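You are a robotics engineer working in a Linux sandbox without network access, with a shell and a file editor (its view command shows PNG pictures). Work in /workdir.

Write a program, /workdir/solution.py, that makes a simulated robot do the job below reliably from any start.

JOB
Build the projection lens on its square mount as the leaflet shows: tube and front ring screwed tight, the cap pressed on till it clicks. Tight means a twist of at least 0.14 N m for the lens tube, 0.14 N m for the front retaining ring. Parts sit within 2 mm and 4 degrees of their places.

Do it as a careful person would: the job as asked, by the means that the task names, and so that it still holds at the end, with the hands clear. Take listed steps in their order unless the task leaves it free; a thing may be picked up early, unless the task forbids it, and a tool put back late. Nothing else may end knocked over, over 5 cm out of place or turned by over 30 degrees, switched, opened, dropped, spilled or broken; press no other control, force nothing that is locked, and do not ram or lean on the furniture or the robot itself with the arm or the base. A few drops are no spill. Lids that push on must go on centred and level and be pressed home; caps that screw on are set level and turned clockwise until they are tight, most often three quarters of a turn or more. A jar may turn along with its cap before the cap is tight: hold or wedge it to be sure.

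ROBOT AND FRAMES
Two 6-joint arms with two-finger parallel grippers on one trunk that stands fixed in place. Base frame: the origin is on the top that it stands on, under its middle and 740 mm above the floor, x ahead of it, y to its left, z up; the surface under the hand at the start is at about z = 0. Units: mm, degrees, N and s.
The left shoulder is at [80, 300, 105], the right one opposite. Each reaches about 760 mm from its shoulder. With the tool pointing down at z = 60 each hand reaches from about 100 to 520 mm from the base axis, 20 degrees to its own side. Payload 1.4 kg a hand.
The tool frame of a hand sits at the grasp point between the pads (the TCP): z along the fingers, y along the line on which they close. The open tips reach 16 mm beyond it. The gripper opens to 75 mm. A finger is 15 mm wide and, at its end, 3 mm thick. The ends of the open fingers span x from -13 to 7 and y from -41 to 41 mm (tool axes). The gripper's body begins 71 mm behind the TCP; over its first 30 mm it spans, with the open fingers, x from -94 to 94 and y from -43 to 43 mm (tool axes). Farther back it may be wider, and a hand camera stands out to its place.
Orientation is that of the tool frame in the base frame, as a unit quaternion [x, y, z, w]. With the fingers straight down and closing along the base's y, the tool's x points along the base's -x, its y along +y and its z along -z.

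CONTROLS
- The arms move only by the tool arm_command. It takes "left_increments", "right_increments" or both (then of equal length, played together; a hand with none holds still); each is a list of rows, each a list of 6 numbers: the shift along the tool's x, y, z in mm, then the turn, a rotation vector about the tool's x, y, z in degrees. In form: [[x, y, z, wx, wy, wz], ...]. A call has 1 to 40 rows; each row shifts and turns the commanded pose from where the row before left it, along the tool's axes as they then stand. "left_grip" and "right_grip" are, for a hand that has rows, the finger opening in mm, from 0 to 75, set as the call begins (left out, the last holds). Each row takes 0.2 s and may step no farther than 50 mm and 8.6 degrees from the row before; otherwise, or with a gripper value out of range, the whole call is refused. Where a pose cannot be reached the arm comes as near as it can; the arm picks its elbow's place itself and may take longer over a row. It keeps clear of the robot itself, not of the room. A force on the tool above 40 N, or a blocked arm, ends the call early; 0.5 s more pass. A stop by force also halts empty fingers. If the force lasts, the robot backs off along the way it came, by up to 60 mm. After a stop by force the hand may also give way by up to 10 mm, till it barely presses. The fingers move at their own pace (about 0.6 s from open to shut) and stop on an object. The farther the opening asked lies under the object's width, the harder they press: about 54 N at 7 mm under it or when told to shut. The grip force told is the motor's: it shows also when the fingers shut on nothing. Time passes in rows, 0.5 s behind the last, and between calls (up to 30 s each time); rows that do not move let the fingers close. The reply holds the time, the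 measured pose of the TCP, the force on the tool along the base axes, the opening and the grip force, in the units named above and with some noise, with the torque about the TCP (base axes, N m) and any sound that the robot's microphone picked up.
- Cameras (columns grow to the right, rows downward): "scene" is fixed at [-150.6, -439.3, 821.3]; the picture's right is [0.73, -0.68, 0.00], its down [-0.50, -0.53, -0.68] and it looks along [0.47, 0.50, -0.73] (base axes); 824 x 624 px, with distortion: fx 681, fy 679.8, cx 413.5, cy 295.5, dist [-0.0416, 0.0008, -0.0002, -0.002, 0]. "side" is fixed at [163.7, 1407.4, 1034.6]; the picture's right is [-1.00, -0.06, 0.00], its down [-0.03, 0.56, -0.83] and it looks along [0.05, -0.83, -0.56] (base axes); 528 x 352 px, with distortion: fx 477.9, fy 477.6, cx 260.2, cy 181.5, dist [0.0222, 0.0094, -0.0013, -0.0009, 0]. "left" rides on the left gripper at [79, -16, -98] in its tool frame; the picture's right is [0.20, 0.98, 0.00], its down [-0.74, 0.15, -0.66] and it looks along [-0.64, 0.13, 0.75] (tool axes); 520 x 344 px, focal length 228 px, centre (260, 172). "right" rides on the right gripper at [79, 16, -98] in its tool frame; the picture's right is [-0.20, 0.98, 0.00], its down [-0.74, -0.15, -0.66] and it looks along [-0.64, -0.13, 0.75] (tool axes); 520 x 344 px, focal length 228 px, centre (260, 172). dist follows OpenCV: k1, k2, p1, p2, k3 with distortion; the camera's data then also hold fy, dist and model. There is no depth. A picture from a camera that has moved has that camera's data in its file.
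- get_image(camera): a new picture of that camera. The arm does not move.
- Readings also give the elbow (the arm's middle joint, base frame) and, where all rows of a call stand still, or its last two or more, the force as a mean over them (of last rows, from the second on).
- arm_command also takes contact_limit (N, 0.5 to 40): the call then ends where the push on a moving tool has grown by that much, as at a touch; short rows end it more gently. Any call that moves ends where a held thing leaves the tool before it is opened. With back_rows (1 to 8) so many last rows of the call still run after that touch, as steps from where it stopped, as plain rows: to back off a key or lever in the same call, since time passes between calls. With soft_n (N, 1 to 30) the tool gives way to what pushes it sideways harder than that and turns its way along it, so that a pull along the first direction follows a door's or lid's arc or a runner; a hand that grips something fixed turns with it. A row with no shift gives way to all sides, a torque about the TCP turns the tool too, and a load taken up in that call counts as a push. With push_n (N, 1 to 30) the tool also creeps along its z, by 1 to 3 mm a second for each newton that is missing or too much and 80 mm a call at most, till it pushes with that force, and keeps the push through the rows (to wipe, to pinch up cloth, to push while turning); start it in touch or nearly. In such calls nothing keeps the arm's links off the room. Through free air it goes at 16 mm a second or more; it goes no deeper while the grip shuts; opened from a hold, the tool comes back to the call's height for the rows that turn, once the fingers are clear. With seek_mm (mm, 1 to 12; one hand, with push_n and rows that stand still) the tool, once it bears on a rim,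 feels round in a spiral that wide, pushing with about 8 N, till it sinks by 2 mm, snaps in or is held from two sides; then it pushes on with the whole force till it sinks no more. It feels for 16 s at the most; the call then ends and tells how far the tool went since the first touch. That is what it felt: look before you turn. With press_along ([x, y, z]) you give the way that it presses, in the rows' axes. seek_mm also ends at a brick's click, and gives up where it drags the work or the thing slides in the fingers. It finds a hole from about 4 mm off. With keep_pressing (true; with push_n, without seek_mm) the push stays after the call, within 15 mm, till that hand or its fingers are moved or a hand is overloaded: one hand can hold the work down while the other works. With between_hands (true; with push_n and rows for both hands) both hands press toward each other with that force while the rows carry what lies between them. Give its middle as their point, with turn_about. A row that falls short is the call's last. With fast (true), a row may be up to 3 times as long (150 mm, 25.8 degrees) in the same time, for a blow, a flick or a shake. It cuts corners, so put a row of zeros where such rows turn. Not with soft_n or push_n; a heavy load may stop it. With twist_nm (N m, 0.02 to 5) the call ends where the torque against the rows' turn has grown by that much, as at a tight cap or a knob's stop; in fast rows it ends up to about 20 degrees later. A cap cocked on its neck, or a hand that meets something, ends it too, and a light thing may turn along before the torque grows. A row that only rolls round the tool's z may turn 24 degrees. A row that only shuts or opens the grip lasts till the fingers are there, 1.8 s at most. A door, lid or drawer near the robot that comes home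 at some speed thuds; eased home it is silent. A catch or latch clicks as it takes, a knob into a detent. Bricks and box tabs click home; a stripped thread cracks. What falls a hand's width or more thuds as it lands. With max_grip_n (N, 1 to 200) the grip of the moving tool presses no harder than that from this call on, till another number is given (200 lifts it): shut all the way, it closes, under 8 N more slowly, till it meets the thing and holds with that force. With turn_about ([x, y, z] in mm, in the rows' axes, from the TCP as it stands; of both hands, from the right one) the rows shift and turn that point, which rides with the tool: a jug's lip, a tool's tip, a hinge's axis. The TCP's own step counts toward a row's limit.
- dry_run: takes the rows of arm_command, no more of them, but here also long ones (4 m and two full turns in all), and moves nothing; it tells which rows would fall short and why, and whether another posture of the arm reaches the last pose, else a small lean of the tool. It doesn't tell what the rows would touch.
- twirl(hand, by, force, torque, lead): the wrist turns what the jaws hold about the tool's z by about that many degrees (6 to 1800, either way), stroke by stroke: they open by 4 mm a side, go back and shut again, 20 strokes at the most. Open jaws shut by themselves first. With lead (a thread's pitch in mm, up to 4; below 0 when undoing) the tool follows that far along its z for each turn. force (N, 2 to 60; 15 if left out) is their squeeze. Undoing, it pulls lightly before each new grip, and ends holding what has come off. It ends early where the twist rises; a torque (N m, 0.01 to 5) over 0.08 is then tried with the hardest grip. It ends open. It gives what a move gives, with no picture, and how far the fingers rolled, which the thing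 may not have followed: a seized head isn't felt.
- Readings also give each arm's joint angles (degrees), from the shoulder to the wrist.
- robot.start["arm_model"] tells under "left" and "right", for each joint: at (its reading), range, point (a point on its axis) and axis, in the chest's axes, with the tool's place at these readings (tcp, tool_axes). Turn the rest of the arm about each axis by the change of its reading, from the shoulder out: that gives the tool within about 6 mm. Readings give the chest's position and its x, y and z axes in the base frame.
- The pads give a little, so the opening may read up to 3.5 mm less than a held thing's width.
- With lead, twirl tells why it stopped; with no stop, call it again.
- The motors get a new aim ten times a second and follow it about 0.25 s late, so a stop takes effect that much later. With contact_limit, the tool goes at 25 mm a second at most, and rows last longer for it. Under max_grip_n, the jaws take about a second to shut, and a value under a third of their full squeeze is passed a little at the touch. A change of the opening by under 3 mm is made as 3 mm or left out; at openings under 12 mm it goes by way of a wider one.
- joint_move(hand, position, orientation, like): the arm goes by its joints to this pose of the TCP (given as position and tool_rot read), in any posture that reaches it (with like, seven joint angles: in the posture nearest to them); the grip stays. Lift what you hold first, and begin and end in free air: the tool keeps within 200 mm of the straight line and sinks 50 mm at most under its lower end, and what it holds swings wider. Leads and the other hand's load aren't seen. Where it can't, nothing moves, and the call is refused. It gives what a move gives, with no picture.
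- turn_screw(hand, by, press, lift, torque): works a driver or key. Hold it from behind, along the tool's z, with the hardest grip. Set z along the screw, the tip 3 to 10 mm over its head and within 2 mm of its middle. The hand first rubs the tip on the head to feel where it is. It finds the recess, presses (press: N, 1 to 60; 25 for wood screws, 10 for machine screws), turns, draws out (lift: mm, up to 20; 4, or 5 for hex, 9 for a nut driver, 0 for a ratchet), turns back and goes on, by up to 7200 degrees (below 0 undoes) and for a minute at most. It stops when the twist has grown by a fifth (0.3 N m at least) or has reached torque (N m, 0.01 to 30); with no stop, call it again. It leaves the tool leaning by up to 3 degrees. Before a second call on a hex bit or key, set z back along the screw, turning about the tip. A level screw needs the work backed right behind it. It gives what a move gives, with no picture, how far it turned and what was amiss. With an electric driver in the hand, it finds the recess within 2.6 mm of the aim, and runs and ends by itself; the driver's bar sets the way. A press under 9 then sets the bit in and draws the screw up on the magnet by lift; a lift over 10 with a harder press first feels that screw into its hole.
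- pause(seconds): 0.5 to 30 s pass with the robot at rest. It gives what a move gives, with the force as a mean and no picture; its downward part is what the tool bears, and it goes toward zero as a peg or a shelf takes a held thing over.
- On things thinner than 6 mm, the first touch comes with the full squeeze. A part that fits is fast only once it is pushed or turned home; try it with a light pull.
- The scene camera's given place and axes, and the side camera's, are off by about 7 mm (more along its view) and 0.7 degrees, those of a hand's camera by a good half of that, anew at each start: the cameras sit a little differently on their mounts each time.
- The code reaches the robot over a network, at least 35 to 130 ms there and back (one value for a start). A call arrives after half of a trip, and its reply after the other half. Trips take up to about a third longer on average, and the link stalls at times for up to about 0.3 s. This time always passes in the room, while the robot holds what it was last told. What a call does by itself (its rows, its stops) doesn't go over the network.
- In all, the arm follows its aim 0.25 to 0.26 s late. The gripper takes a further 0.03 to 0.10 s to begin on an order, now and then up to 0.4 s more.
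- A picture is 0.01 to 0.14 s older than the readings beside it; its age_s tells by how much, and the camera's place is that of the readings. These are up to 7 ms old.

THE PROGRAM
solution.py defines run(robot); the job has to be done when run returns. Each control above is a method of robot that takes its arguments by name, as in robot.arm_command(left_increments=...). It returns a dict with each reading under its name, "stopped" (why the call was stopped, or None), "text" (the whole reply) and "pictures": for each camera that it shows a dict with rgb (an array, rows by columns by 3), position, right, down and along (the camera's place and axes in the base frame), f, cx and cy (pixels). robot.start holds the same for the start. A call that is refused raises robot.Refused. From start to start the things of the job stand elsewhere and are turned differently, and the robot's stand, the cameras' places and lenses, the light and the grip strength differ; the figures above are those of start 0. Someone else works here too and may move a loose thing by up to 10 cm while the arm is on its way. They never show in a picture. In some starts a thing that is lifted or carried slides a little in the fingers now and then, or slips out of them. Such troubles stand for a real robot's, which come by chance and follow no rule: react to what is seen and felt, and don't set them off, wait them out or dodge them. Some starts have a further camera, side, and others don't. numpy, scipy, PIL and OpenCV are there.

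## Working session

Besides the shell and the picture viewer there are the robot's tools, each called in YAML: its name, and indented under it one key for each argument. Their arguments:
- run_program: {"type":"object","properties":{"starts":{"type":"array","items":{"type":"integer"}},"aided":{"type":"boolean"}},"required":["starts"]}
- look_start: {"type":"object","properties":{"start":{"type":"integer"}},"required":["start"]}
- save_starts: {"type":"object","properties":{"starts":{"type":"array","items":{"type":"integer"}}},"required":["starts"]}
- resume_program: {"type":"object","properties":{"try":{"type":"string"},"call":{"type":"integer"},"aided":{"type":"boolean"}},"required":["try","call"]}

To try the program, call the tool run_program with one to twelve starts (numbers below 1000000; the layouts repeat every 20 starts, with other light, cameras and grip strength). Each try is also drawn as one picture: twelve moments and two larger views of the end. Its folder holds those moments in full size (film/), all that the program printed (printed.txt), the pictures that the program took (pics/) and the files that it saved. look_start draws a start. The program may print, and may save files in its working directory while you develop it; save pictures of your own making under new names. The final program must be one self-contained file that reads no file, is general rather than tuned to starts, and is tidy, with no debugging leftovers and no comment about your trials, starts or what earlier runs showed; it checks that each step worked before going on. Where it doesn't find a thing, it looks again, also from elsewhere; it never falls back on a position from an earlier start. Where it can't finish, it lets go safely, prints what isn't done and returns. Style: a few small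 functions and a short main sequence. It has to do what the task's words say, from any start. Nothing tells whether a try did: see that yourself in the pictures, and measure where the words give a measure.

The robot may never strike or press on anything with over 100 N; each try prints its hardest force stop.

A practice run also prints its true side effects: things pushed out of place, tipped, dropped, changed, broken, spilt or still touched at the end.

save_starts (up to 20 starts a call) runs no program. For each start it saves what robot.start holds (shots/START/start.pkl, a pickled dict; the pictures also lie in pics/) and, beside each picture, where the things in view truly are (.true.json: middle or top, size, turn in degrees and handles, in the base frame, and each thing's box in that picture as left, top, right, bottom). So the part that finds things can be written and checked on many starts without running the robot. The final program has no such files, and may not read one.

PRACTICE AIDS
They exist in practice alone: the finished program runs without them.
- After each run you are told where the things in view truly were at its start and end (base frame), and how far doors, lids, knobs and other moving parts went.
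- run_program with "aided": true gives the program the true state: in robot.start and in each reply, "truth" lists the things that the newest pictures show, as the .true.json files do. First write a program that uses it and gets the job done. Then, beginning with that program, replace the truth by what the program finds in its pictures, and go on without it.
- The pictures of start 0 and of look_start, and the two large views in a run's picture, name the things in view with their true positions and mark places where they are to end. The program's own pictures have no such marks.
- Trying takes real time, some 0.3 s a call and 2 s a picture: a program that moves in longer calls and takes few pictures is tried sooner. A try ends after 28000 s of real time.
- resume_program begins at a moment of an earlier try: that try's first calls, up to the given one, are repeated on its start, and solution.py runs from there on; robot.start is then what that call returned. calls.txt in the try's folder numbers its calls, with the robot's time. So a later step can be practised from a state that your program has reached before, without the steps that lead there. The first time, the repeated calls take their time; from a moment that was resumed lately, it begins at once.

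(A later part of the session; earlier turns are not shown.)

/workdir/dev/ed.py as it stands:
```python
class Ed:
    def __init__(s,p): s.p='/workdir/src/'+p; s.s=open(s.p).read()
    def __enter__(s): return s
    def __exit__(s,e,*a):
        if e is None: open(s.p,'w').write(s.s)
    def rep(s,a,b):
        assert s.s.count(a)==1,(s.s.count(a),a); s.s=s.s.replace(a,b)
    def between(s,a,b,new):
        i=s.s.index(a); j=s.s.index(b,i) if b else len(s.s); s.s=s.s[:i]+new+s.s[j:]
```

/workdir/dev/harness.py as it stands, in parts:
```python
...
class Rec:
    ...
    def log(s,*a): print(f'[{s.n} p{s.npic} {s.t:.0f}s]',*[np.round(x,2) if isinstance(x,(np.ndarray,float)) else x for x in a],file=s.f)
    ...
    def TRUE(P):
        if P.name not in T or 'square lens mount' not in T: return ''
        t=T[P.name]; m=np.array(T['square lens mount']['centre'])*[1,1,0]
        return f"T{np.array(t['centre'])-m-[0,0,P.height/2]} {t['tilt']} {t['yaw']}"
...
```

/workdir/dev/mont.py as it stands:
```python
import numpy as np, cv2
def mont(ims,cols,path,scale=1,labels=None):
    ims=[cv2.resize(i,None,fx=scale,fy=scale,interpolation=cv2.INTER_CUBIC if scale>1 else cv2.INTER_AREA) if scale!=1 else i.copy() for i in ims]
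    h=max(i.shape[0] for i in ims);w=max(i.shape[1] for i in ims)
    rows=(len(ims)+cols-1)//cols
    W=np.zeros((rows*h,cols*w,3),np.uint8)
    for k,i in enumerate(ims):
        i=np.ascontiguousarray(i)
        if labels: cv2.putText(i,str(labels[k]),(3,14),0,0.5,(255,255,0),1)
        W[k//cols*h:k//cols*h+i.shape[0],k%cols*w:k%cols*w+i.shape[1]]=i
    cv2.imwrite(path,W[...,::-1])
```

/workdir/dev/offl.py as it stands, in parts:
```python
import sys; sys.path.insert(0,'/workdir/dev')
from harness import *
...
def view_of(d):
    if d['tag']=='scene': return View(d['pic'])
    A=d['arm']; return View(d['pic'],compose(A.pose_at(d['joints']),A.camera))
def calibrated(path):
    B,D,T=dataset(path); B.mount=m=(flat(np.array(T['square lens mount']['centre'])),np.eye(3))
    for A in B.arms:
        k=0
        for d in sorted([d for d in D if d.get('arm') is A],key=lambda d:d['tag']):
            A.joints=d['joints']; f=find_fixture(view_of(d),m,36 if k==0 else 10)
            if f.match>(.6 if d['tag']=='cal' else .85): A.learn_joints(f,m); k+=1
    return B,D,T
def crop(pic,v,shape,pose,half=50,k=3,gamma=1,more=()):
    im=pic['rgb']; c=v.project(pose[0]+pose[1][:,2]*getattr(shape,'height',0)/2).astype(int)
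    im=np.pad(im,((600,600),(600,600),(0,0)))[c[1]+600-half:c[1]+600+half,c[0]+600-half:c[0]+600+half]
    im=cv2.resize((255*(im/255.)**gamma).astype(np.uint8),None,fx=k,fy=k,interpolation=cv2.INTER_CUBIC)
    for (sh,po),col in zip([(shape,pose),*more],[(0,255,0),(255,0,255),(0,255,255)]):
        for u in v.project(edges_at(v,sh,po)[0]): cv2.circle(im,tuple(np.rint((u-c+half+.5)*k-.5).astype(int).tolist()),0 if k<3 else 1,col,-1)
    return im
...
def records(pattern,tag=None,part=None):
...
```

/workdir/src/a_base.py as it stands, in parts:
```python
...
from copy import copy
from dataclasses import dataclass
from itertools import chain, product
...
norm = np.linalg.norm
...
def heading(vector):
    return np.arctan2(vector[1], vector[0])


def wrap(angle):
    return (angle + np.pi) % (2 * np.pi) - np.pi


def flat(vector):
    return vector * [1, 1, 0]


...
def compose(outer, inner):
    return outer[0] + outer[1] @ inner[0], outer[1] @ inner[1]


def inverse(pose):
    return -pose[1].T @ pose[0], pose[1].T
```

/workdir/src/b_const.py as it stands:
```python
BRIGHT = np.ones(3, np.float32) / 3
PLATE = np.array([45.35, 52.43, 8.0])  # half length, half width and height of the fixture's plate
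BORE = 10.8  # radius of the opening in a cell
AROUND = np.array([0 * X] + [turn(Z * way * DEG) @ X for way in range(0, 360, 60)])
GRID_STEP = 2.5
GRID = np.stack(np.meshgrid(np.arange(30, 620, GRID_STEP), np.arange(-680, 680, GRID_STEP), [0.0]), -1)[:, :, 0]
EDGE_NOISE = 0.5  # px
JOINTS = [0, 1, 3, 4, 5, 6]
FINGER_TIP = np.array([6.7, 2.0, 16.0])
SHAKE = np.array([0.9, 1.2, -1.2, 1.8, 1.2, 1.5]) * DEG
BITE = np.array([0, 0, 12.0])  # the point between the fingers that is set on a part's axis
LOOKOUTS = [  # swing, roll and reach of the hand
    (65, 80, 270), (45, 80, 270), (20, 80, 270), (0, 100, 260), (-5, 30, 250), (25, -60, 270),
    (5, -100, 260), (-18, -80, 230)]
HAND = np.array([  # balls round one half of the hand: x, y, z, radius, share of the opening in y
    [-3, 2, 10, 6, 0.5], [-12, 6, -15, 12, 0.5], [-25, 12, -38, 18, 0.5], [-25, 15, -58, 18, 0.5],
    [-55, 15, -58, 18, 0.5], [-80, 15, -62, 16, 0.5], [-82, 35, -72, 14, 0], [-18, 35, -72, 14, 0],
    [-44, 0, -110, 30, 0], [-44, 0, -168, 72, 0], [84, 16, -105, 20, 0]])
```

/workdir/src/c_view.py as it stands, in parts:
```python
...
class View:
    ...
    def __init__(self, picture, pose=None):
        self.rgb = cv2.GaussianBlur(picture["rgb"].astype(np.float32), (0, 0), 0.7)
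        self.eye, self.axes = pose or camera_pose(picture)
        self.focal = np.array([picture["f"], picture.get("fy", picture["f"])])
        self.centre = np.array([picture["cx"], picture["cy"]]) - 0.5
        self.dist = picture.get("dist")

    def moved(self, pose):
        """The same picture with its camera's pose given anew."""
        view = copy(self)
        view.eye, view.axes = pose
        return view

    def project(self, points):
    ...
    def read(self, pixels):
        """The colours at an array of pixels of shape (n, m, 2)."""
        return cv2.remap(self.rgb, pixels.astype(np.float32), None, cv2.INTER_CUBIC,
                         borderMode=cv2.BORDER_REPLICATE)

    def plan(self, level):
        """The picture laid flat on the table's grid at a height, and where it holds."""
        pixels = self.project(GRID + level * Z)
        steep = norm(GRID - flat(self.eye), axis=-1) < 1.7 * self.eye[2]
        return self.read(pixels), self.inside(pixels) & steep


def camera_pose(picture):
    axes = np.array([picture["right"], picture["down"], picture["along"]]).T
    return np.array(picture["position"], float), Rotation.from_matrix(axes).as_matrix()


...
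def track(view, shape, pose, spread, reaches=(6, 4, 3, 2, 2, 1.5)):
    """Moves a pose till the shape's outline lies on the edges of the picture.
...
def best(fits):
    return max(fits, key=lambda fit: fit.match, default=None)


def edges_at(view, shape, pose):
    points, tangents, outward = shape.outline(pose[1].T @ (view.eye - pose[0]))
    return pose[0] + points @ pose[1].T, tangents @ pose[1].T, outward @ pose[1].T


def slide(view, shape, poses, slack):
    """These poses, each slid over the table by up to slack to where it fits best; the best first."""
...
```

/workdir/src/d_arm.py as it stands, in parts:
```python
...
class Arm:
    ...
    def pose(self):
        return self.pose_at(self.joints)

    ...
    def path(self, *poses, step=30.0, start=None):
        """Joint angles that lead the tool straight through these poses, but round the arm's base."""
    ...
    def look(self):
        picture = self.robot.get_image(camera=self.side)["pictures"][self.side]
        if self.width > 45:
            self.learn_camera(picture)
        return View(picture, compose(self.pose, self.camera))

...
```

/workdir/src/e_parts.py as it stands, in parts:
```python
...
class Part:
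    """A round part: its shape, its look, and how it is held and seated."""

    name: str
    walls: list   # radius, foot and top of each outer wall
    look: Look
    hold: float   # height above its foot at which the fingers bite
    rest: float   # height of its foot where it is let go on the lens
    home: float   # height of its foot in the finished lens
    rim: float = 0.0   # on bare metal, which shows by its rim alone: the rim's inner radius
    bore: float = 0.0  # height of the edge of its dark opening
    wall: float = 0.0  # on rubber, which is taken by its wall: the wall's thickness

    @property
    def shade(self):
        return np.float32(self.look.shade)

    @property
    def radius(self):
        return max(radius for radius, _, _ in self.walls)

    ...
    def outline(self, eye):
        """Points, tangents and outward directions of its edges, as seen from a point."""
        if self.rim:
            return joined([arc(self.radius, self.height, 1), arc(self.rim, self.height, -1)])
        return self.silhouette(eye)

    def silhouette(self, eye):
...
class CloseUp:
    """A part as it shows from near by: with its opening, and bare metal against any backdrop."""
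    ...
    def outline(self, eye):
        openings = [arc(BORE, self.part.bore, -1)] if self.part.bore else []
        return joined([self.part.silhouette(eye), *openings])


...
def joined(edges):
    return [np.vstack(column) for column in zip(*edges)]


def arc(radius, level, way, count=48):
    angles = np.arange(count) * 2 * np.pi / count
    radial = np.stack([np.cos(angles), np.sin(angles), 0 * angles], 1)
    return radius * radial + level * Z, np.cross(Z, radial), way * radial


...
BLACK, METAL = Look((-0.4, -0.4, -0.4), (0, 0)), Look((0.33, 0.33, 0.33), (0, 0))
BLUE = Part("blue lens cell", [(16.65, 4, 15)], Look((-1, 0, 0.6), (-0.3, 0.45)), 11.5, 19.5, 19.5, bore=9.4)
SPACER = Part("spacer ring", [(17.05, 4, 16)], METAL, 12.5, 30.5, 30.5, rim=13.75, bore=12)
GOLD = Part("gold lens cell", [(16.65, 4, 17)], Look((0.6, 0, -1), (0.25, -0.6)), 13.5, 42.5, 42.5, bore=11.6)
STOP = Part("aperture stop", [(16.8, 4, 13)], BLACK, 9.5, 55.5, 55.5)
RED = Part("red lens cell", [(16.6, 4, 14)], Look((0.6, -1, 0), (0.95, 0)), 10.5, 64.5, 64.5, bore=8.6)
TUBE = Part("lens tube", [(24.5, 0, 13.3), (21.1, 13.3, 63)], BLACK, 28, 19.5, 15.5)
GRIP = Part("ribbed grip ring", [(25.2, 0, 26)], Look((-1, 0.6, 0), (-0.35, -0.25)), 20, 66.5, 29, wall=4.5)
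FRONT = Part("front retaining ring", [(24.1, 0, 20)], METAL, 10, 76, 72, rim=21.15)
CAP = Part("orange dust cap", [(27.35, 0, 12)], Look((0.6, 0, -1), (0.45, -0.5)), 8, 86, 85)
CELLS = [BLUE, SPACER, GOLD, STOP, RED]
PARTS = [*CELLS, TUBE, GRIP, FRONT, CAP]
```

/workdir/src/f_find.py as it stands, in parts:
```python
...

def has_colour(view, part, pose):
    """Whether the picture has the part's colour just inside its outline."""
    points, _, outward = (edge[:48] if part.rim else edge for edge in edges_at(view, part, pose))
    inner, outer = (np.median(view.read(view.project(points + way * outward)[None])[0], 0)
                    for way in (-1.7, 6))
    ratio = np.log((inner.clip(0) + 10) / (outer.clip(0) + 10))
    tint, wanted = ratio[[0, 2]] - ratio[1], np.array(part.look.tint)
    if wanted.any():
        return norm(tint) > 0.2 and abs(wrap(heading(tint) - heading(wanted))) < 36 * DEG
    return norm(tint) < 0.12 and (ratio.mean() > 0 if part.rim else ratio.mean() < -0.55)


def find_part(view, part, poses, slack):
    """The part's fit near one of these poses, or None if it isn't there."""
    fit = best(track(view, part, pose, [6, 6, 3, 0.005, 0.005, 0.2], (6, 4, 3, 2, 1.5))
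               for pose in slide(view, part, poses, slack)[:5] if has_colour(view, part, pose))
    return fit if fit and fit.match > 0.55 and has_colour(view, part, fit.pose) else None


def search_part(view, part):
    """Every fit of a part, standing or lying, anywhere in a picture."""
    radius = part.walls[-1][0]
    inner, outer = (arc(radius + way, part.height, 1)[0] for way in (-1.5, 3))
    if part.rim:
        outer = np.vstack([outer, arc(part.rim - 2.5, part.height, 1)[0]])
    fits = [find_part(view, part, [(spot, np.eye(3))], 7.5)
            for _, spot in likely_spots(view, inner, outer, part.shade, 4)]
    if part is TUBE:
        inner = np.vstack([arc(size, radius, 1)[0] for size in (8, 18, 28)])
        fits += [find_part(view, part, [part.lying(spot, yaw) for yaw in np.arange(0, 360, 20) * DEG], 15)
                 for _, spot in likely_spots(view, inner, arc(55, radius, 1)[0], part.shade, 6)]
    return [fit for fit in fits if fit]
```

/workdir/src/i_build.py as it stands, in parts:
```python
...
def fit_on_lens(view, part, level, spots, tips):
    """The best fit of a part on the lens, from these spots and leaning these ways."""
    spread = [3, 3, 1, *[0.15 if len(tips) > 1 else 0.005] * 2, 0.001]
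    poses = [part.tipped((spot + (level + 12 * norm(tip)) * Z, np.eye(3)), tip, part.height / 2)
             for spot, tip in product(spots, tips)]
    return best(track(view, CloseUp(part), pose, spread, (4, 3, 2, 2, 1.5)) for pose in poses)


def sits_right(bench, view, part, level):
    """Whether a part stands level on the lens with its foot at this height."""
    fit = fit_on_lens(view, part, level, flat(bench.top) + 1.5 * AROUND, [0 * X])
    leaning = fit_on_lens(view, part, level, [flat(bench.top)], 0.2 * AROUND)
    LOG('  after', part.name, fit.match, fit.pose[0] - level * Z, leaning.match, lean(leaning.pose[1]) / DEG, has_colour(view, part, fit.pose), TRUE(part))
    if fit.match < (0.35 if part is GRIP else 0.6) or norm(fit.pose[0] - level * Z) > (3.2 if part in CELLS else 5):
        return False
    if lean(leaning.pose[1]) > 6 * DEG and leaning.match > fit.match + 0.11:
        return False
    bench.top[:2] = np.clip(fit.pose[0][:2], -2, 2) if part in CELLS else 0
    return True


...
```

View /tmp/m.png

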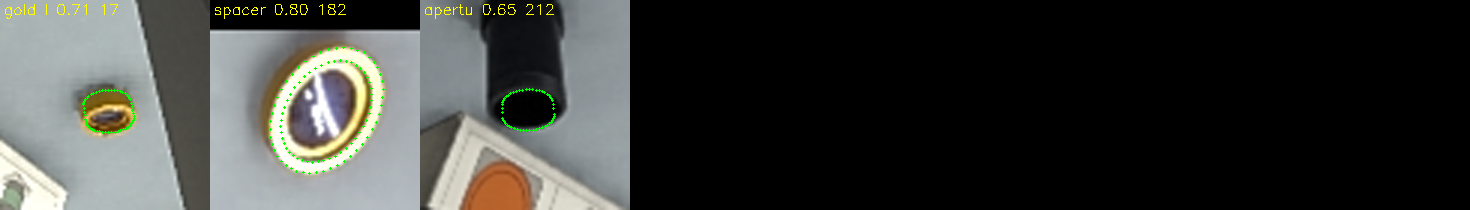

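```bash
cd /workdir && cat > /tmp/e.py <<'E'
import sys; sys.path.insert(0,'/workdir/dev')
from ed import Ed
with Ed('c_view.py') as e:
    e.rep('''        self.eye, self.axes = pose or camera_pose(picture)
''','''        self.grey = np.median(self.rgb[::8, ::8], (0, 1))
        self.eye, self.axes = pose or camera_pose(picture)
''')
    e.rep('''    def plan(self, level):''','''    def colour(self, points):
        return np.median(self.read(self.project(points)[None])[0], 0).clip(0) + 10

    def plan(self, level):''')
with Ed('e_parts.py') as e:
    e.rep('''    rim: float = 0.0   # on bare metal, which shows by its rim alone: the rim's inner radius
    bore: float = 0.0  # height of the edge of its dark opening
    wall: float = 0.0  # on rubber, which is taken by its wall: the wall's thickness
''','''    rim: float = 0.0   # on bare metal, which shows by its rim alone: the rim's inner radius
    bore: tuple = ()   # radius and height of the edge of its dark opening
    wall: float = 0.0  # on rubber, which is taken by its wall: the wall's thickness
''')
    e.rep('''        if self.rim:
            return joined([arc(self.radius, self.height, 1), arc(self.rim, self.height, -1)])
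        return self.silhouette(eye)
''','''        if not self.rim:
            return self.silhouette(eye)
        inner = self.bore if eye[2] > 1.5 * norm(eye[:2]) and norm(eye) < 210 else (self.rim, self.height)
        return joined([arc(self.radius, self.height, 1), arc(*inner, -1)])
''')
    e.rep("openings = [arc(BORE, self.part.bore, -1)] if self.part.bore else []","openings = [arc(*self.part.bore, -1)] if self.part.bore else []")
    e.rep("bore=9.4","bore=(10.8, 9.4)"); e.rep("bore=12)","bore=(10.8, 12))"); e.rep("bore=11.6","bore=(10.8, 11.6)"); e.rep(", bore=8.6","")
    e.rep("rim=21.15)","rim=21.15, bore=(12.4, 9.3))")
with Ed('b_const.py') as e:
    e.rep("BORE = 10.8  # radius of the opening in a cell\n","")
with Ed('f_find.py') as e:
    e.between('def has_colour','def find_part','''def has_tint(part, colour, against, neutral):
    """Whether a colour is the part's; a grey part may be tinted by as much as neutral."""
    ratio = np.log(colour / against)
    tint, wanted = ratio[[0, 2]] - ratio[1], np.array(part.look.tint)
    if wanted.any():
        return norm(tint) > 0.2 and abs(wrap(heading(tint) - heading(wanted))) < 36 * DEG
    return norm(tint) < neutral


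def has_wall_colour(view, part, pose):
    """Whether the part's near wall has its colour from foot to top."""
    radius, foot, top = part.walls[-1]
    for level in np.linspace(foot + 3, top - 3, 3):
        points, _, radial = (edge @ pose[1].T for edge in arc(radius, level, 1))
        near = np.argsort(radial @ (pose[0] - view.eye))[:14]
        if not has_tint(part, view.colour(pose[0] + points[near]), view.grey, 0.35):
            return False
    return True


def has_colour(view, part, pose):
    """Whether the picture has the part's colour just inside its outline."""
    points, _, outward = (edge[:48] if part.rim else edge for edge in edges_at(view, part, pose))
    inner, outer = (view.colour(points + way * outward) for way in (-1.7, 6))
    brighter = np.log(inner / outer).mean()
    if part.rim and (brighter < 0 or not has_wall_colour(view, part, pose)):
        return False
    return has_tint(part, inner, outer, 0.12) and (part.look is not BLACK or brighter < -0.55)


''')
E
python3 /tmp/e.py && cat > /tmp/a.py <<'E'
import sys; sys.path.insert(0,'/workdir/dev')
from offl import *
import core
def tints(view,part,pose):
    radius, foot, top = part.walls[-1]; o=[]
    for level in np.linspace(foot + 3, top - 3, 3):
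        points, _, radial = (edge @ pose[1].T for edge in arc(radius, level, 1))
        near = np.argsort(radial @ (pose[0] - view.eye))[:14]
        r=np.log(view.colour(pose[0] + points[near])/view.grey); o.append(r[[0,2]]-r[1])
    return np.array(o)
for P in PARTS:
    R=[];fails=[]
    for d in records('02[58]_*','after',P):
        v=d['view']; v=v.moved(compose(inverse(d['extra']),(v.eye,v.axes)))
        if 'foot' not in d: continue
        ok=norm(d['foot'][:2])<3 and d['tilt']<3
        level=d['foot'][2] if ok else (P.home if P is GRIP else P.rest)
        f=fit_on_lens(v,P,level,1.5*AROUND,[0*X]); t=tints(v,P,f.pose); w=has_wall_colour(v,P,f.pose)
        if ok: R.append([f.match,norm(t,axis=1).min(),norm(t,axis=1).max(),*( [wrap(heading(x)-heading(P.look.tint))/DEG for x in t]),*(f.pose[0]-d['foot'])])
        if w!=ok: fails.append((d['run'],d['n'],ok,round(f.match,2),t.round(2).tolist()))
    R=np.array(R); print(P.name,len(R),'\n min',R.min(0),'\n max',R.max(0),'\n sd',R.std(0)); 
    for f in [f for f in fails if f[2]][:4]+[f for f in fails if not f[2]][:2]: print('   ',f)
for P in (SPACER,FRONT):
    m=[];t=[]
    for d in records('02[58]_*','pick',P):
        f=find_part(d['view'],P,[d['extra']],15); m.append(f.match if f else 0)
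        if f: t.append(norm(tints(d['view'],P,f.pose),axis=1).max())
    print(P.name,np.sort(m)[:8],np.median(m),np.sort(t)[-4:])
E
time python3 /tmp/a.py
```

```text
blue lens cell 38 
 min [  0.25   0.18   0.39 -20.35 -20.69 -25.96  -1.19  -0.83  -0.3 ] 
 max [ 0.99  0.54  0.65 -4.67 -0.24  2.57  0.82  0.56  1.5 ] 
 sd [0.33 0.09 0.06 4.2  5.11 8.12 0.65 0.37 0.49]
    ('025/1', 1171, True, 0.26, [[-0.12999999523162842, 0.41999998688697815], [-0.09000000357627869, 0.4000000059604645], [-0.029999999329447746, 0.17000000178813934]])
spacer ring 19 
 min [  0.69   0.02   0.04 -31.36 -46.88 -51.88  -0.52  -0.74  -0.62] 
 max [  0.87   0.06   0.08  38.66 -24.77 -24.57   0.57   0.29   1.26] 
 sd [ 0.05  0.01  0.01 16.59  6.6   7.    0.28  0.3   0.48]
    ('025/1', 150, False, 0.77, [[0.019999999552965164, 0.11999999731779099], [0.029999999329447746, 0.03999999910593033], [0.019999999552965164, 0.009999999776482582]])
    ('025/3', 120, False, 0.67, [[0.029999999329447746, 0.05000000074505806], [0.05000000074505806, 0.009999999776482582], [0.05000000074505806, -0.0]])
gold lens cell 20 
 min [ 0.88  0.49  0.72 -1.1  -2.82 -4.19 -0.99 -0.8  -0.73] 
 max [ 1.    0.7   0.91  5.99  1.41 -0.2   0.64  0.69  1.74] 
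 sd [0.04 0.05 0.05 1.59 1.27 1.04 0.38 0.41 0.64]
    ('028/15', 169, False, 0.67, [[0.25999999046325684, -0.5799999833106995], [0.28999999165534973, -0.7300000190734863], [0.30000001192092896, -0.8399999737739563]])
aperture stop 19 
 min [  0.87   0.05   0.17 -58.68 -58.36 -53.91  -0.55  -0.95  -1.37] 
 max [  0.98   0.1    0.3  -43.82 -30.92 -10.46   1.17   0.62   1.32] 
 sd [ 0.03  0.01  0.04  4.19  6.49 10.18  0.41  0.36  0.77]
    ('025/8', 181, False, 0.71, [[0.10000000149011612, -0.019999999552965164], [0.07000000029802322, 0.019999999552965164], [0.05000000074505806, 0.03999999910593033]])
red lens cell 19 
 min [ 0.73  0.68  0.79 -5.59 -5.73 -5.05 -1.5  -0.73  0.41] 
 max [ 0.96  0.94  1.06 -2.66 -2.65 -2.38  0.29  1.31  2.88] 
 sd [0.06 0.08 0.08 0.86 0.73 0.67 0.5  0.63 0.68]
lens tube 36 
 min [  0.88   0.03   0.06 -54.42 -60.63  18.94   0.23  -1.25  -3.38] 
 max [  0.97   0.08   0.11 -15.61 -19.19 151.21   2.     0.94   0.42] 
 sd [ 0.02  0.01  0.01  8.28  9.31 21.35  0.44  0.52  0.92]
ribbed grip ring 17 
 min [ 0.49  0.04  0.54  7.09  1.67 -1.63 -1.78 -1.1  -0.99] 
 max [ 0.66  0.33  0.66 84.   10.97  2.43 -0.14  0.91  0.47] 
 sd [ 0.04  0.08  0.04 25.2   2.33  1.08  0.47  0.55  0.35]
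    ('025/2', 496, True, 0.54, [[-0.029999999329447746, -0.11999999731779099], [-0.3499999940395355, -0.3100000023841858], [-0.5, -0.3799999952316284]])
    ('025/3', 442, True, 0.61, [[-0.10999999940395355, -0.15000000596046448], [-0.3700000047683716, -0.3100000023841858], [-0.4699999988079071, -0.36000001430511475]])
    ('025/4', 492, True, 0.49, [[-0.07000000029802322, -0.10999999940395355], [-0.3400000035762787, -0.2800000011920929], [-0.44999998807907104, -0.3100000023841858]])
    ('025/6', 436, True, 0.56, [[0.019999999552965164, -0.07000000029802322], [-0.33000001311302185, -0.2800000011920929], [-0.47999998927116394, -0.3499999940395355]])
front retaining ring 30 
 min [   0.7     0.01    0.03 -105.21  -97.56  -93.22   -0.68   -0.81    0.29] 
 max [  0.92   0.05   0.08 -43.08  -9.66 -12.78   0.17   0.83   1.39] 
 sd [ 0.05  0.01  0.01 16.43 21.19 18.58  0.2   0.47  0.32]
    ('028/10', 503, np.False_, 0.32, [[-0.07000000029802322, -0.05999999865889549], [0.009999999776482582, 0.05000000074505806], [0.11999999731779099, 0.07999999821186066]])
    ('028/12', 402, np.False_, 0.35, [[-0.029999999329447746, 0.009999999776482582], [0.009999999776482582, 0.09000000357627869], [0.27000001072883606, -0.0]])
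orange dust cap 30 
 min [ 0.93  0.57  0.8  -1.28 -3.65 -6.78 -0.5  -0.49 -0.92] 
 max [ 1.    0.83  0.99  5.1   2.59 -0.66  1.12  0.43  0.87] 
 sd [0.02 0.07 0.06 1.5  1.77 1.34 0.34 0.21 0.49]
spacer ring [0.73 0.76 0.77 0.78 0.8  0.8  0.81 0.81] 0.8809025883674622 [0.05 0.05 0.06 0.14]
front retaining ring [0.   0.58 0.6  0.62 0.63 0.64 0.65 0.66] 0.9034458994865417 [0.05 0.06 0.07 0.13]
real	0m14.275s
user	0m13.164s
sys	0m1.135s
```

```bash
cd /workdir && cat > /tmp/a.py <<'E'
import sys; sys.path.insert(0,'/workdir/dev')
from offl import *
import core
P=RED; D=[]
for d in records('02[58]_*','after',P):
    v=d['view']; d['v']=v.moved(compose(inverse(d['extra']),(v.eye,v.axes)))
    if 'foot' in d and norm(d['foot'][:2])<3 and d['tilt']<3: D.append(d)
def ev():
    R=[]
    for d in D:
        f=track(d['v'],CloseUp(P),(d['foot'],np.eye(3)),[3,3,1,.005,.005,.001],(4,3,2,2,1.5)); R.append([f.match,*(f.pose[0]-d['foot'])])
    R=np.array(R); return R[:,0].mean().round(2),R[:,0].min().round(2),R[:,1:].mean(0),R[:,1:].std(0)
for r,f,t in product((16.6,16.9),(3,4,5),(14,15)):
    P.walls=[(r,f,t)]; print(r,f,t,*ev())
P.walls=[(16.6,4,14)]
for r,h in product((9.5,10.2,10.8,11.4),(8,9,10,11)):
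    P.bore=(r,h); print(r,h,*ev())
ims=[];lab=[]
for d in records('02[58]_*','pick',FRONT):
    f=find_part(d['view'],FRONT,[d['extra']],15)
    if (not f or f.match<.7) and sum(l.startswith(d['run']+' ') for l in lab)<2:
        ims.append(crop(d['pic'],d['view'],FRONT,f.pose if f else d['extra'],half=60,k=3)); lab.append(f"{d['run']} {d['n']} {f.match if f else 0:.2f}")
mont(ims,4,'/tmp/m.png',1,lab)
E
time python3 /tmp/a.py
```

```text
16.6 3 14 0.87 0.79 [-0.19  0.07  1.13] [0.52 0.49 0.76]
16.6 3 15 0.87 0.82 [ 0.04  0.01 -0.08] [0.43 0.41 0.65]
16.6 4 14 0.84 0.7 [-0.52  0.11  1.54] [0.45 0.6  0.63]
16.6 4 15 0.87 0.81 [-0.42  0.07  0.54] [0.5  0.57 0.73]
16.6 5 14 0.76 0.62 [-0.5   0.14  1.47] [0.43 0.58 0.43]
16.6 5 15 0.87 0.72 [-0.8   0.13  1.02] [0.46 0.73 0.71]
16.9 3 14 0.87 0.79 [ 0.42 -0.03 -0.23] [0.48 0.37 0.73]
16.9 3 15 0.84 0.75 [ 0.53 -0.04 -1.22] [0.42 0.36 0.59]
16.9 4 14 0.87 0.8 [-0.01  0.05  0.34] [0.49 0.41 0.66]
16.9 4 15 0.86 0.8 [ 0.19 -0.01 -0.81] [0.46 0.36 0.65]
16.9 5 14 0.82 0.71 [-0.3   0.1   0.68] [0.46 0.51 0.49]
16.9 5 15 0.86 0.76 [-0.25  0.05 -0.23] [0.47 0.5  0.65]
9.5 8 0.59 0.47 [-0.81  0.1   1.73] [0.51 0.75 0.62]
9.5 9 0.5 0.39 [-0.66  0.11  1.63] [0.53 0.68 0.72]
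9.5 10 0.53 0.44 [-0.5   0.1   1.52] [0.49 0.61 0.69]
9.5 11 0.56 0.48 [-0.48  0.11  1.47] [0.46 0.57 0.68]
10.2 8 0.66 0.55 [-0.41  0.09  1.45] [0.39 0.55 0.5 ]
10.2 9 0.69 0.64 [-0.83  0.07  1.96] [0.49 0.78 0.77]
10.2 10 0.64 0.53 [-0.87  0.05  1.83] [0.48 0.78 0.62]
10.2 11 0.54 0.43 [-0.67  0.05  1.35] [0.47 0.69 0.6 ]
10.8 8 0.68 0.62 [ 0.36 -0.    0.37] [0.35 0.34 0.32]
10.8 9 0.71 0.64 [-0.13  0.01  1.  ] [0.31 0.38 0.45]
10.8 10 0.73 0.65 [-0.68  0.06  1.66] [0.42 0.64 0.67]
10.8 11 0.67 0.57 [-0.88  0.08  1.69] [0.44 0.75 0.63]
11.4 8 0.53 0.46 [-0.03 -0.07  0.81] [0.33 0.42 0.59]
11.4 9 0.6 0.5 [0.44 0.03 0.2 ] [0.39 0.42 0.42]
11.4 10 0.63 0.55 [0.18 0.01 0.6 ] [0.35 0.37 0.3 ]
11.4 11 0.63 0.55 [-0.32  0.07  1.27] [0.38 0.5  0.46]
real	0m4.393s
user	0m4.286s
sys	0m0.256s
```

View /tmp/m.png

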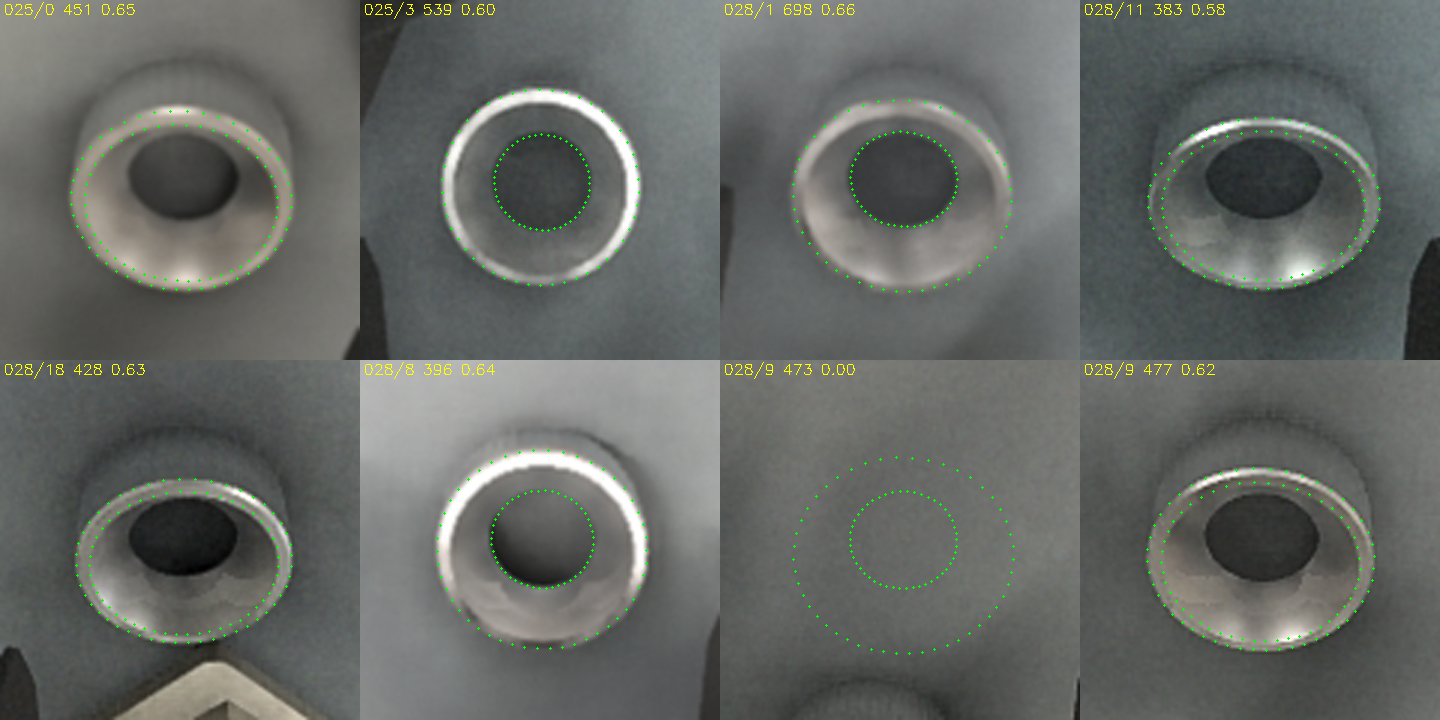

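```bash
cd /workdir && cat > /tmp/e.py <<'E'
import sys; sys.path.insert(0,'/workdir/dev')
from ed import Ed
with Ed('e_parts.py') as e:
    e.rep('''        if not self.rim:
            return self.silhouette(eye)
        inner = self.bore if eye[2] > 1.5 * norm(eye[:2]) and norm(eye) < 210 else (self.rim, self.height)
        return joined([arc(self.radius, self.height, 1), arc(*inner, -1)])
''','''        if self.rim:
            return joined([arc(self.radius, self.height, 1), arc(self.rim, self.height, -1)])
        return self.silhouette(eye)
''')
    e.rep("10.5, 64.5, 64.5)","10.5, 64.5, 64.5, bore=(10.8, 8.6))")
with Ed('f_find.py') as e:
    e.rep("np.linspace(foot + 3, top - 3, 3)","foot + (top - foot) * np.array([0.3, 0.5, 0.75])")
    e.rep('''    fit = best(track(view, part, pose, [6, 6, 3, 0.005, 0.005, 0.2], (6, 4, 3, 2, 1.5))
               for pose in slide(view, part, poses, slack)[:5] if has_colour(view, part, pose))
''','''    poses = [pose for pose in slide(view, part, poses, slack)[:5] if has_colour(view, part, pose)]
    fit = best(track(view, shape, pose, [6, 6, 3, 0.005, 0.005, 0.2], (6, 4, 3, 2, 1.5))
               for pose, shape in product(poses, [part, CloseUp(part)] if part.rim else [part]))
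''')
with Ed('i_build.py') as e:
    e.rep('''    if fit.match < (0.35 if part is GRIP else 0.6) or norm(fit.pose[0] - level * Z) > (3.2 if part in CELLS else 5):
        return False
''','''    if fit.match < (0.4 if any(part.look.tint) else 0.55) or not has_wall_colour(view, part, fit.pose):
        return False
    if norm(fit.pose[0] - level * Z) > (3.2 if part in CELLS else 5):
        return False
''')
    e.rep("has_colour(view, part, fit.pose), TRUE(part))","has_wall_colour(view, part, fit.pose), TRUE(part))")
E
python3 /tmp/e.py && cat > /tmp/a.py <<'E'
import sys; sys.path.insert(0,'/workdir/dev')
from offl import *
import core
class B: top=np.array([0,0,0.])
for P in PARTS:
    fails=[];n=0
    for d in records('02[58]_*','after',P):
        v=d['view']; v=v.moved(compose(inverse(d['extra']),(v.eye,v.axes)))
        if 'foot' not in d or (d['run']=='025/1' and d['n']>600): continue
        ok=norm(d['foot'][:2])<3 and d['tilt']<3
        level=d['foot'][2] if ok else (P.home if P is GRIP else P.rest)
        B.top[:]=0; w=sits_right(B,v,P,level); n+=1
        if w!=ok: fails.append((d['run'],d['n'],ok,d['foot'],d['tilt']))
    print(P.name,n,fails)
for P in (SPACER,FRONT):
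    m=[];z=[]
    for d in records('02[58]_*','pick',P):
        f=find_part(d['view'],P,[d['extra']],15); m.append(f.match if f else 0)
        if f: z.append(f.pose[0][2])
    print(P.name,np.sort(m)[:8],np.median(m),np.mean(z),np.std(z))
    good=[];bad=[]
    for p in sorted(glob.glob('/workdir/runs/022_*/data.pkl')):
        _,D,T=calibrated(p); c=flat(np.array(T[P.name]['centre']))
        for d in D:
            if d['tag']=='fan':
                for ft in search_part(view_of(d),P): (good if norm(flat(ft.pose[0])-c)<15 else bad).append(ft.match)
    print('survey',(np.array(good)>.68).sum(),len(good),np.median(good).round(2),'bad',np.sort(bad)[-4:],flush=True)
E
time python3 /tmp/a.py
```

```text
blue lens cell 30 [('025/1', 466, True, array([ 0. ,  1. , 19.5]), 0), ('025/8', 322, True, array([-1. ,  1. , 19.5]), 0), ('025/8', 463, True, array([-1. ,  1. , 19.5]), 0), ('025/8', 604, True, array([-1. ,  1. , 19.5]), 0), ('025/8', 745, True, array([-1. ,  1. , 19.5]), 0), ('025/8', 886, True, array([-1. ,  1. , 19.5]), 0), ('025/8', 1027, True, array([-1. ,  1. , 19.5]), 0), ('025/8', 1168, True, array([-1. ,  1. , 19.5]), 0), ('025/8', 1309, True, array([-1. ,  1. , 19.5]), 0), ('025/8', 1450, True, array([-1. ,  1. , 19.5]), 0)]
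spacer ring 23 [('025/1', 150, False, array([ 1., -1., 32.]), 8)]
gold lens cell 24 []
aperture stop 20 []
red lens cell 19 []
lens tube 40 []
ribbed grip ring 18 [('028/19', 326, True, array([ 0.,  0., 29.]), 0)]
front retaining ring 49 []
orange dust cap 30 []
spacer ring [0.74 0.75 0.76 0.79 0.8  0.8  0.81 0.81] 0.8407333493232727 0.7113565255296002 2.394034346132632
survey 41 45 0.84 bad [0.74 0.77 0.79 0.81]
front retaining ring [0. 0. 0. 0. 0. 0. 0. 0.] 0.7479587197303772 2.341242745326625 2.053547770960731
survey 41 50 0.87 bad []
real	0m45.159s
user	0m43.908s
sys	0m1.750s
```

```bash
cd /workdir && cat > /tmp/a.py <<'E'
import sys; sys.path.insert(0,'/workdir/dev')
from offl import *
ims=[];lab=[]
def tints(view,part,pose):
    radius, foot, top = part.walls[-1]; o=[]
    for level in foot + (top - foot) * np.array([0.3, 0.5, 0.75]):
        points, _, radial = (edge @ pose[1].T for edge in arc(radius, level, 1))
        near = np.argsort(radial @ (pose[0] - view.eye))[:14]
        r=np.log(view.colour(pose[0] + points[near])/view.grey); o.append(r[[0,2]]-r[1])
    return np.array(o).round(2).tolist()
P=FRONT
for d in records('02[58]_*','pick',P):
    v=d['view']
    if find_part(v,P,[d['extra']],15) or sum(l.startswith(d['run']+' ') for l in lab)>0: continue
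    po=slide(v,P,[d['extra']],15)[0]
    fs=[track(v,s,po,[6, 6, 3, 0.005, 0.005, 0.2], (6, 4, 3, 2, 1.5)) for s in (P,CloseUp(P))]
    print(d['run'],[(round(f.match,2),has_colour(v,P,f.pose)) for f in fs],has_colour(v,P,po))
    ims.append(crop(d['pic'],v,CloseUp(P),fs[1].pose,half=60,k=3)); lab.append(f"{d['run']} {d['n']}")
P=SPACER
for p in sorted(glob.glob('/workdir/runs/022_*/data.pkl')):
    _,D,T=calibrated(p); c=flat(np.array(T[P.name]['centre']))
    for d in D:
        if d['tag']=='fan':
            v=view_of(d)
            for ft in search_part(v,P):
                if norm(flat(ft.pose[0])-c)>15 and ft.match>.66:
                    print(p,ft.match,ft.pose[0],_.mount[0],tints(v,P,ft.pose)); ims.append(crop(d['pic'],v,P,ft.pose,half=30,k=6)); lab.append(f"{ft.match:.2f}")
for d in records('028_start19','after',GRIP):
    v=d['view']; v=v.moved(compose(inverse(d['extra']),(v.eye,v.axes))); f=fit_on_lens(v,GRIP,29,1.5*AROUND,[0*X]); print(f.match,tints(v,GRIP,f.pose))
    ims.append(crop(d['pic'],v,GRIP,f.pose,half=60,k=3)); lab.append('grip')
mont(ims,5,'/tmp/m.png',1,lab)
E
time python3 /tmp/a.py
```

```text
028/1 [(0.45, True), (0.5, True)] True
028/10 [(0.44, True), (0.51, True)] True
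028/15 [(0.38, True), (0.53, True)] True
028/9 [(0.07, True), (0.09, True)] True
/workdir/runs/022_start24/data.pkl 0.8108442425727844 [ 284.88 -199.25   -0.15] [ 280. -210.    0.] [[0.05000000074505806, -0.03999999910593033], [0.05000000074505806, -0.05000000074505806], [0.05000000074505806, -0.029999999329447746]]
/workdir/runs/022_start27/data.pkl 0.663844883441925 [ 330.37 -102.03    0.2 ] [ 330. -110.    0.] [[0.05000000074505806, -0.029999999329447746], [0.05000000074505806, -0.03999999910593033], [0.05999999865889549, -0.03999999910593033]]
/workdir/runs/022_start29/data.pkl 0.7089958190917969 [332.27  46.53   1.56] [330.  40.   0.] [[0.05000000074505806, -0.019999999552965164], [0.05999999865889549, -0.03999999910593033], [0.05000000074505806, -0.05000000074505806]]
/workdir/runs/022_start33/data.pkl 0.7384485006332397 [607.2  345.35   1.59] [330. -60.   0.] [[0.05000000074505806, -0.05000000074505806], [0.05000000074505806, -0.05000000074505806], [0.05000000074505806, -0.03999999910593033]]
/workdir/runs/022_start36/data.pkl 0.7927839756011963 [231.71 -65.09   1.9 ] [230. -60.   0.] [[0.05000000074505806, -0.029999999329447746], [0.05999999865889549, -0.029999999329447746], [0.05999999865889549, -0.03999999910593033]]
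/workdir/runs/022_start36/data.pkl 0.771879255771637 [228.15 -52.88   0.92] [230. -60.   0.] [[0.03999999910593033, -0.05000000074505806], [0.05000000074505806, -0.03999999910593033], [0.05999999865889549, -0.05000000074505806]]
/workdir/runs/022_start37/data.pkl 0.6770082116127014 [612.31 344.45   1.47] [330. -60.   0.] [[0.05000000074505806, -0.03999999910593033], [0.05000000074505806, -0.03999999910593033], [0.05000000074505806, -0.029999999329447746]]
0.5906235575675964 [[-0.07000000029802322, -0.1599999964237213], [-0.25, -0.25999999046325684], [-0.4099999964237213, -0.3400000035762787]]
real	0m11.467s
user	0m11.656s
sys	0m0.420s
```

View /tmp/m.png

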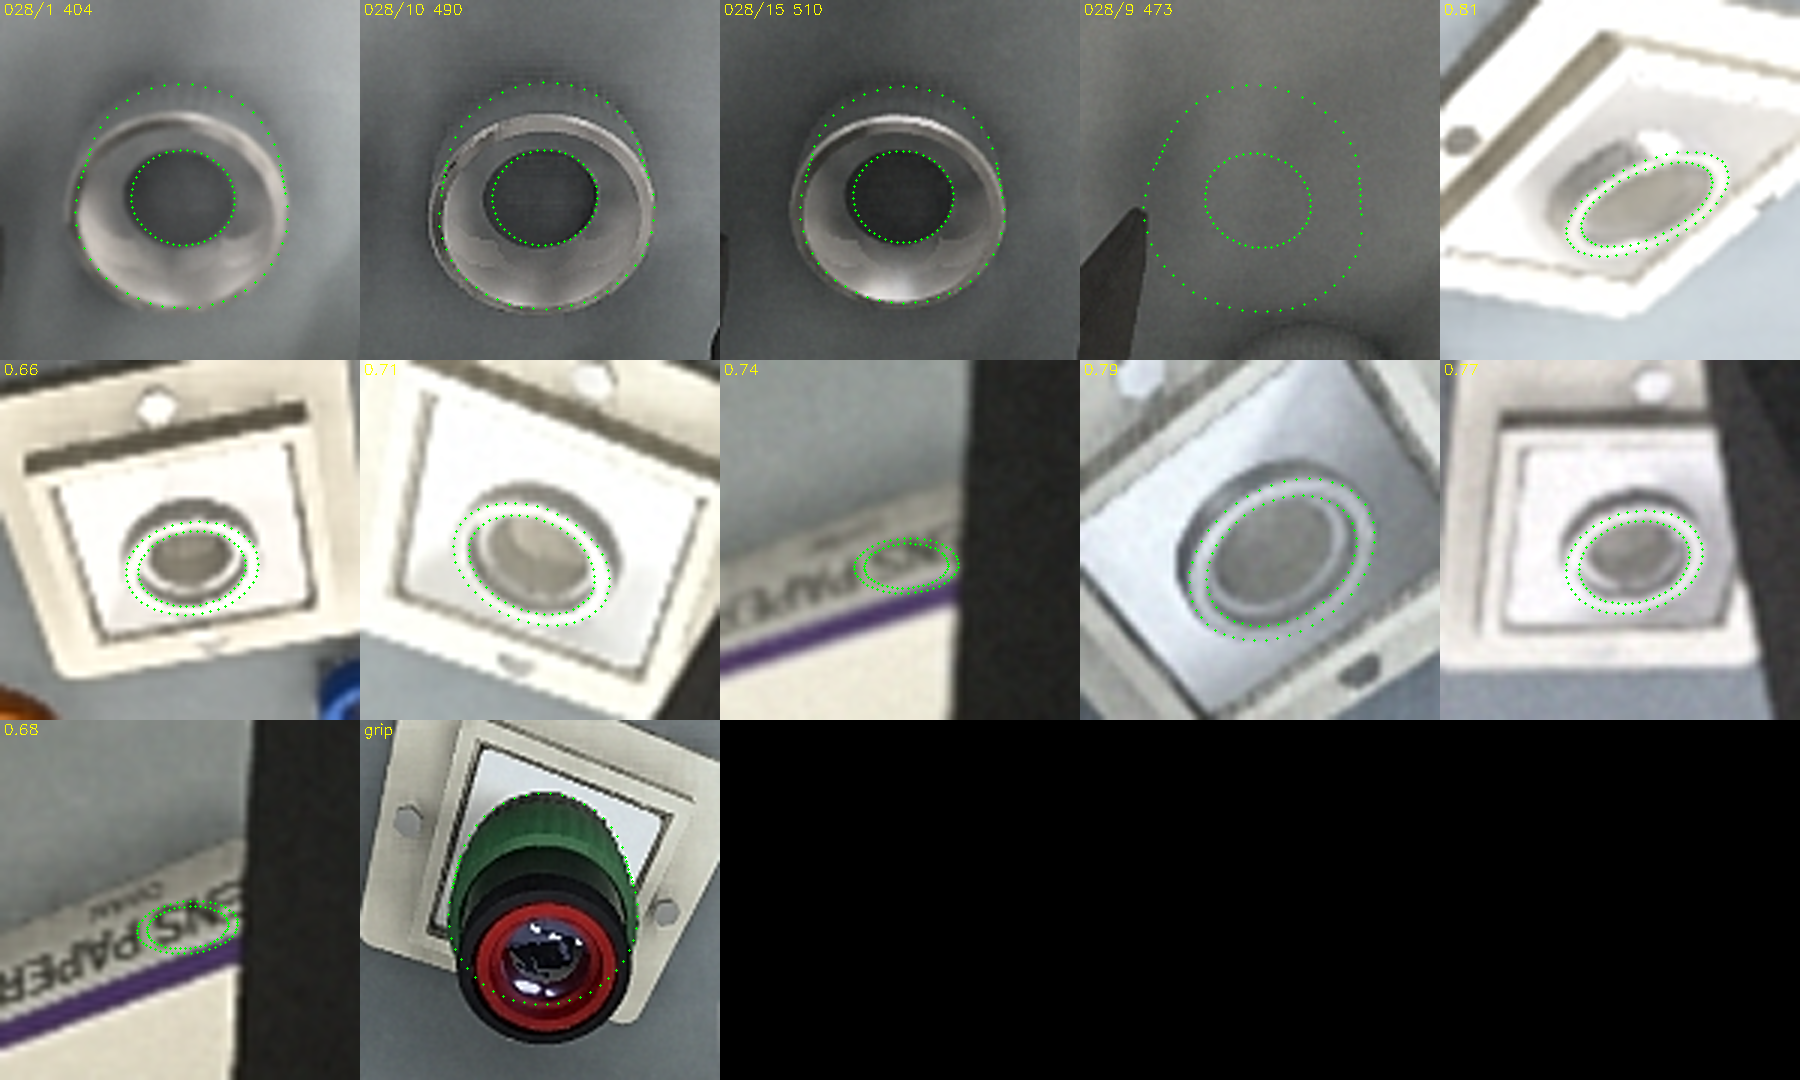

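```bash
cd /workdir && cat > /tmp/e.py <<'E'
import sys; sys.path.insert(0,'/workdir/dev')
from ed import Ed
with Ed('a_base.py') as e:
    e.rep("import dataclass","import dataclass, replace")
with Ed('e_parts.py') as e:
    e.rep("arc(self.rim, self.height, -1)","arc(*self.rim, -1)")
    e.rep("rim: float = 0.0   # on bare metal, which shows by its rim alone: the rim's inner radius","rim: tuple = ()    # on bare metal, which shows by its rim alone: radius and height of its inner edge")
    e.rep("rim=13.75","rim=(13.75, 16)"); e.rep("rim=21.15","rim=(21.15, 20)")
with Ed('f_find.py') as e:
    e.rep("[0.3, 0.5, 0.75]","[0.45, 0.6, 0.8]")
    e.rep("[part, CloseUp(part)] if part.rim else [part]","[part, replace(part, rim=part.bore)] if part.rim else [part]")
    e.rep("arc(part.rim - 2.5, part.height, 1)","arc(part.rim[0] - 2.5, part.height, 1)")
E
python3 /tmp/e.py && cat > /tmp/chk.py <<'E'
import sys; sys.path.insert(0,'/workdir/dev')
from offl import *
import core
class B: top=np.array([0,0,0.])
for P in PARTS:
    fails=[];n=0
    for d in records('02[58]_*','after',P):
        v=d['view']; v=v.moved(compose(inverse(d['extra']),(v.eye,v.axes)))
        if 'foot' not in d or (d['run'] in('025/1','025/8') and d['n']>300): continue
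        ok=norm(d['foot'][:2])<3 and d['tilt']<3
        level=d['foot'][2] if ok else (P.home if P is GRIP else P.rest)
        B.top[:]=0; w=sits_right(B,v,P,level); n+=1
        if w!=ok: fails.append((d['run'],d['n'],ok,d['foot'],d['tilt']))
    print(P.name,n,fails)
for P in (SPACER,FRONT):
    m=[];z=[]
    for d in records('02[58]_*','pick',P):
        f=find_part(d['view'],P,[d['extra']],15); m.append(f.match if f else 0)
        if f: z.append(f.pose[0][2])
    print(P.name,np.sort(m)[:8],np.median(m),np.mean(z),np.std(z))
    good=[];bad=[]
    for p in sorted(glob.glob('/workdir/runs/022_*/data.pkl')):
        b,D,T=calibrated(p); c=flat(np.array(T[P.name]['centre']))
        for d in D:
            if d['tag']=='fan':
                for ft in search_part(view_of(d),P):
                    if norm(flat(ft.pose[0])-b.mount[0])>45: (good if norm(flat(ft.pose[0])-c)<15 else bad).append(ft.match)
    print('survey',(np.array(good)>.68).sum(),len(good),np.median(good).round(2),'bad',np.sort(bad)[-4:],flush=True)
E
time python3 /tmp/chk.py
```

```text
blue lens cell 20 []
spacer ring 23 [('025/1', 150, False, array([ 1., -1., 32.]), 8)]
gold lens cell 24 []
aperture stop 20 []
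red lens cell 19 []
lens tube 39 []
ribbed grip ring 18 []
front retaining ring 49 []
orange dust cap 30 []
spacer ring [0.78 0.81 0.83 0.83 0.83 0.83 0.84 0.85] 0.8951615691184998 1.2160631459439668 2.6286429120595747
survey 41 45 0.94 bad [0.59 0.7  0.73]
front retaining ring [0.   0.66 0.68 0.73 0.73 0.73 0.75 0.76] 0.9109565615653992 2.9079229287660797 1.4587098781124066
survey 40 48 0.89 bad []
real	0m40.679s
user	0m39.304s
sys	0m1.780s
```

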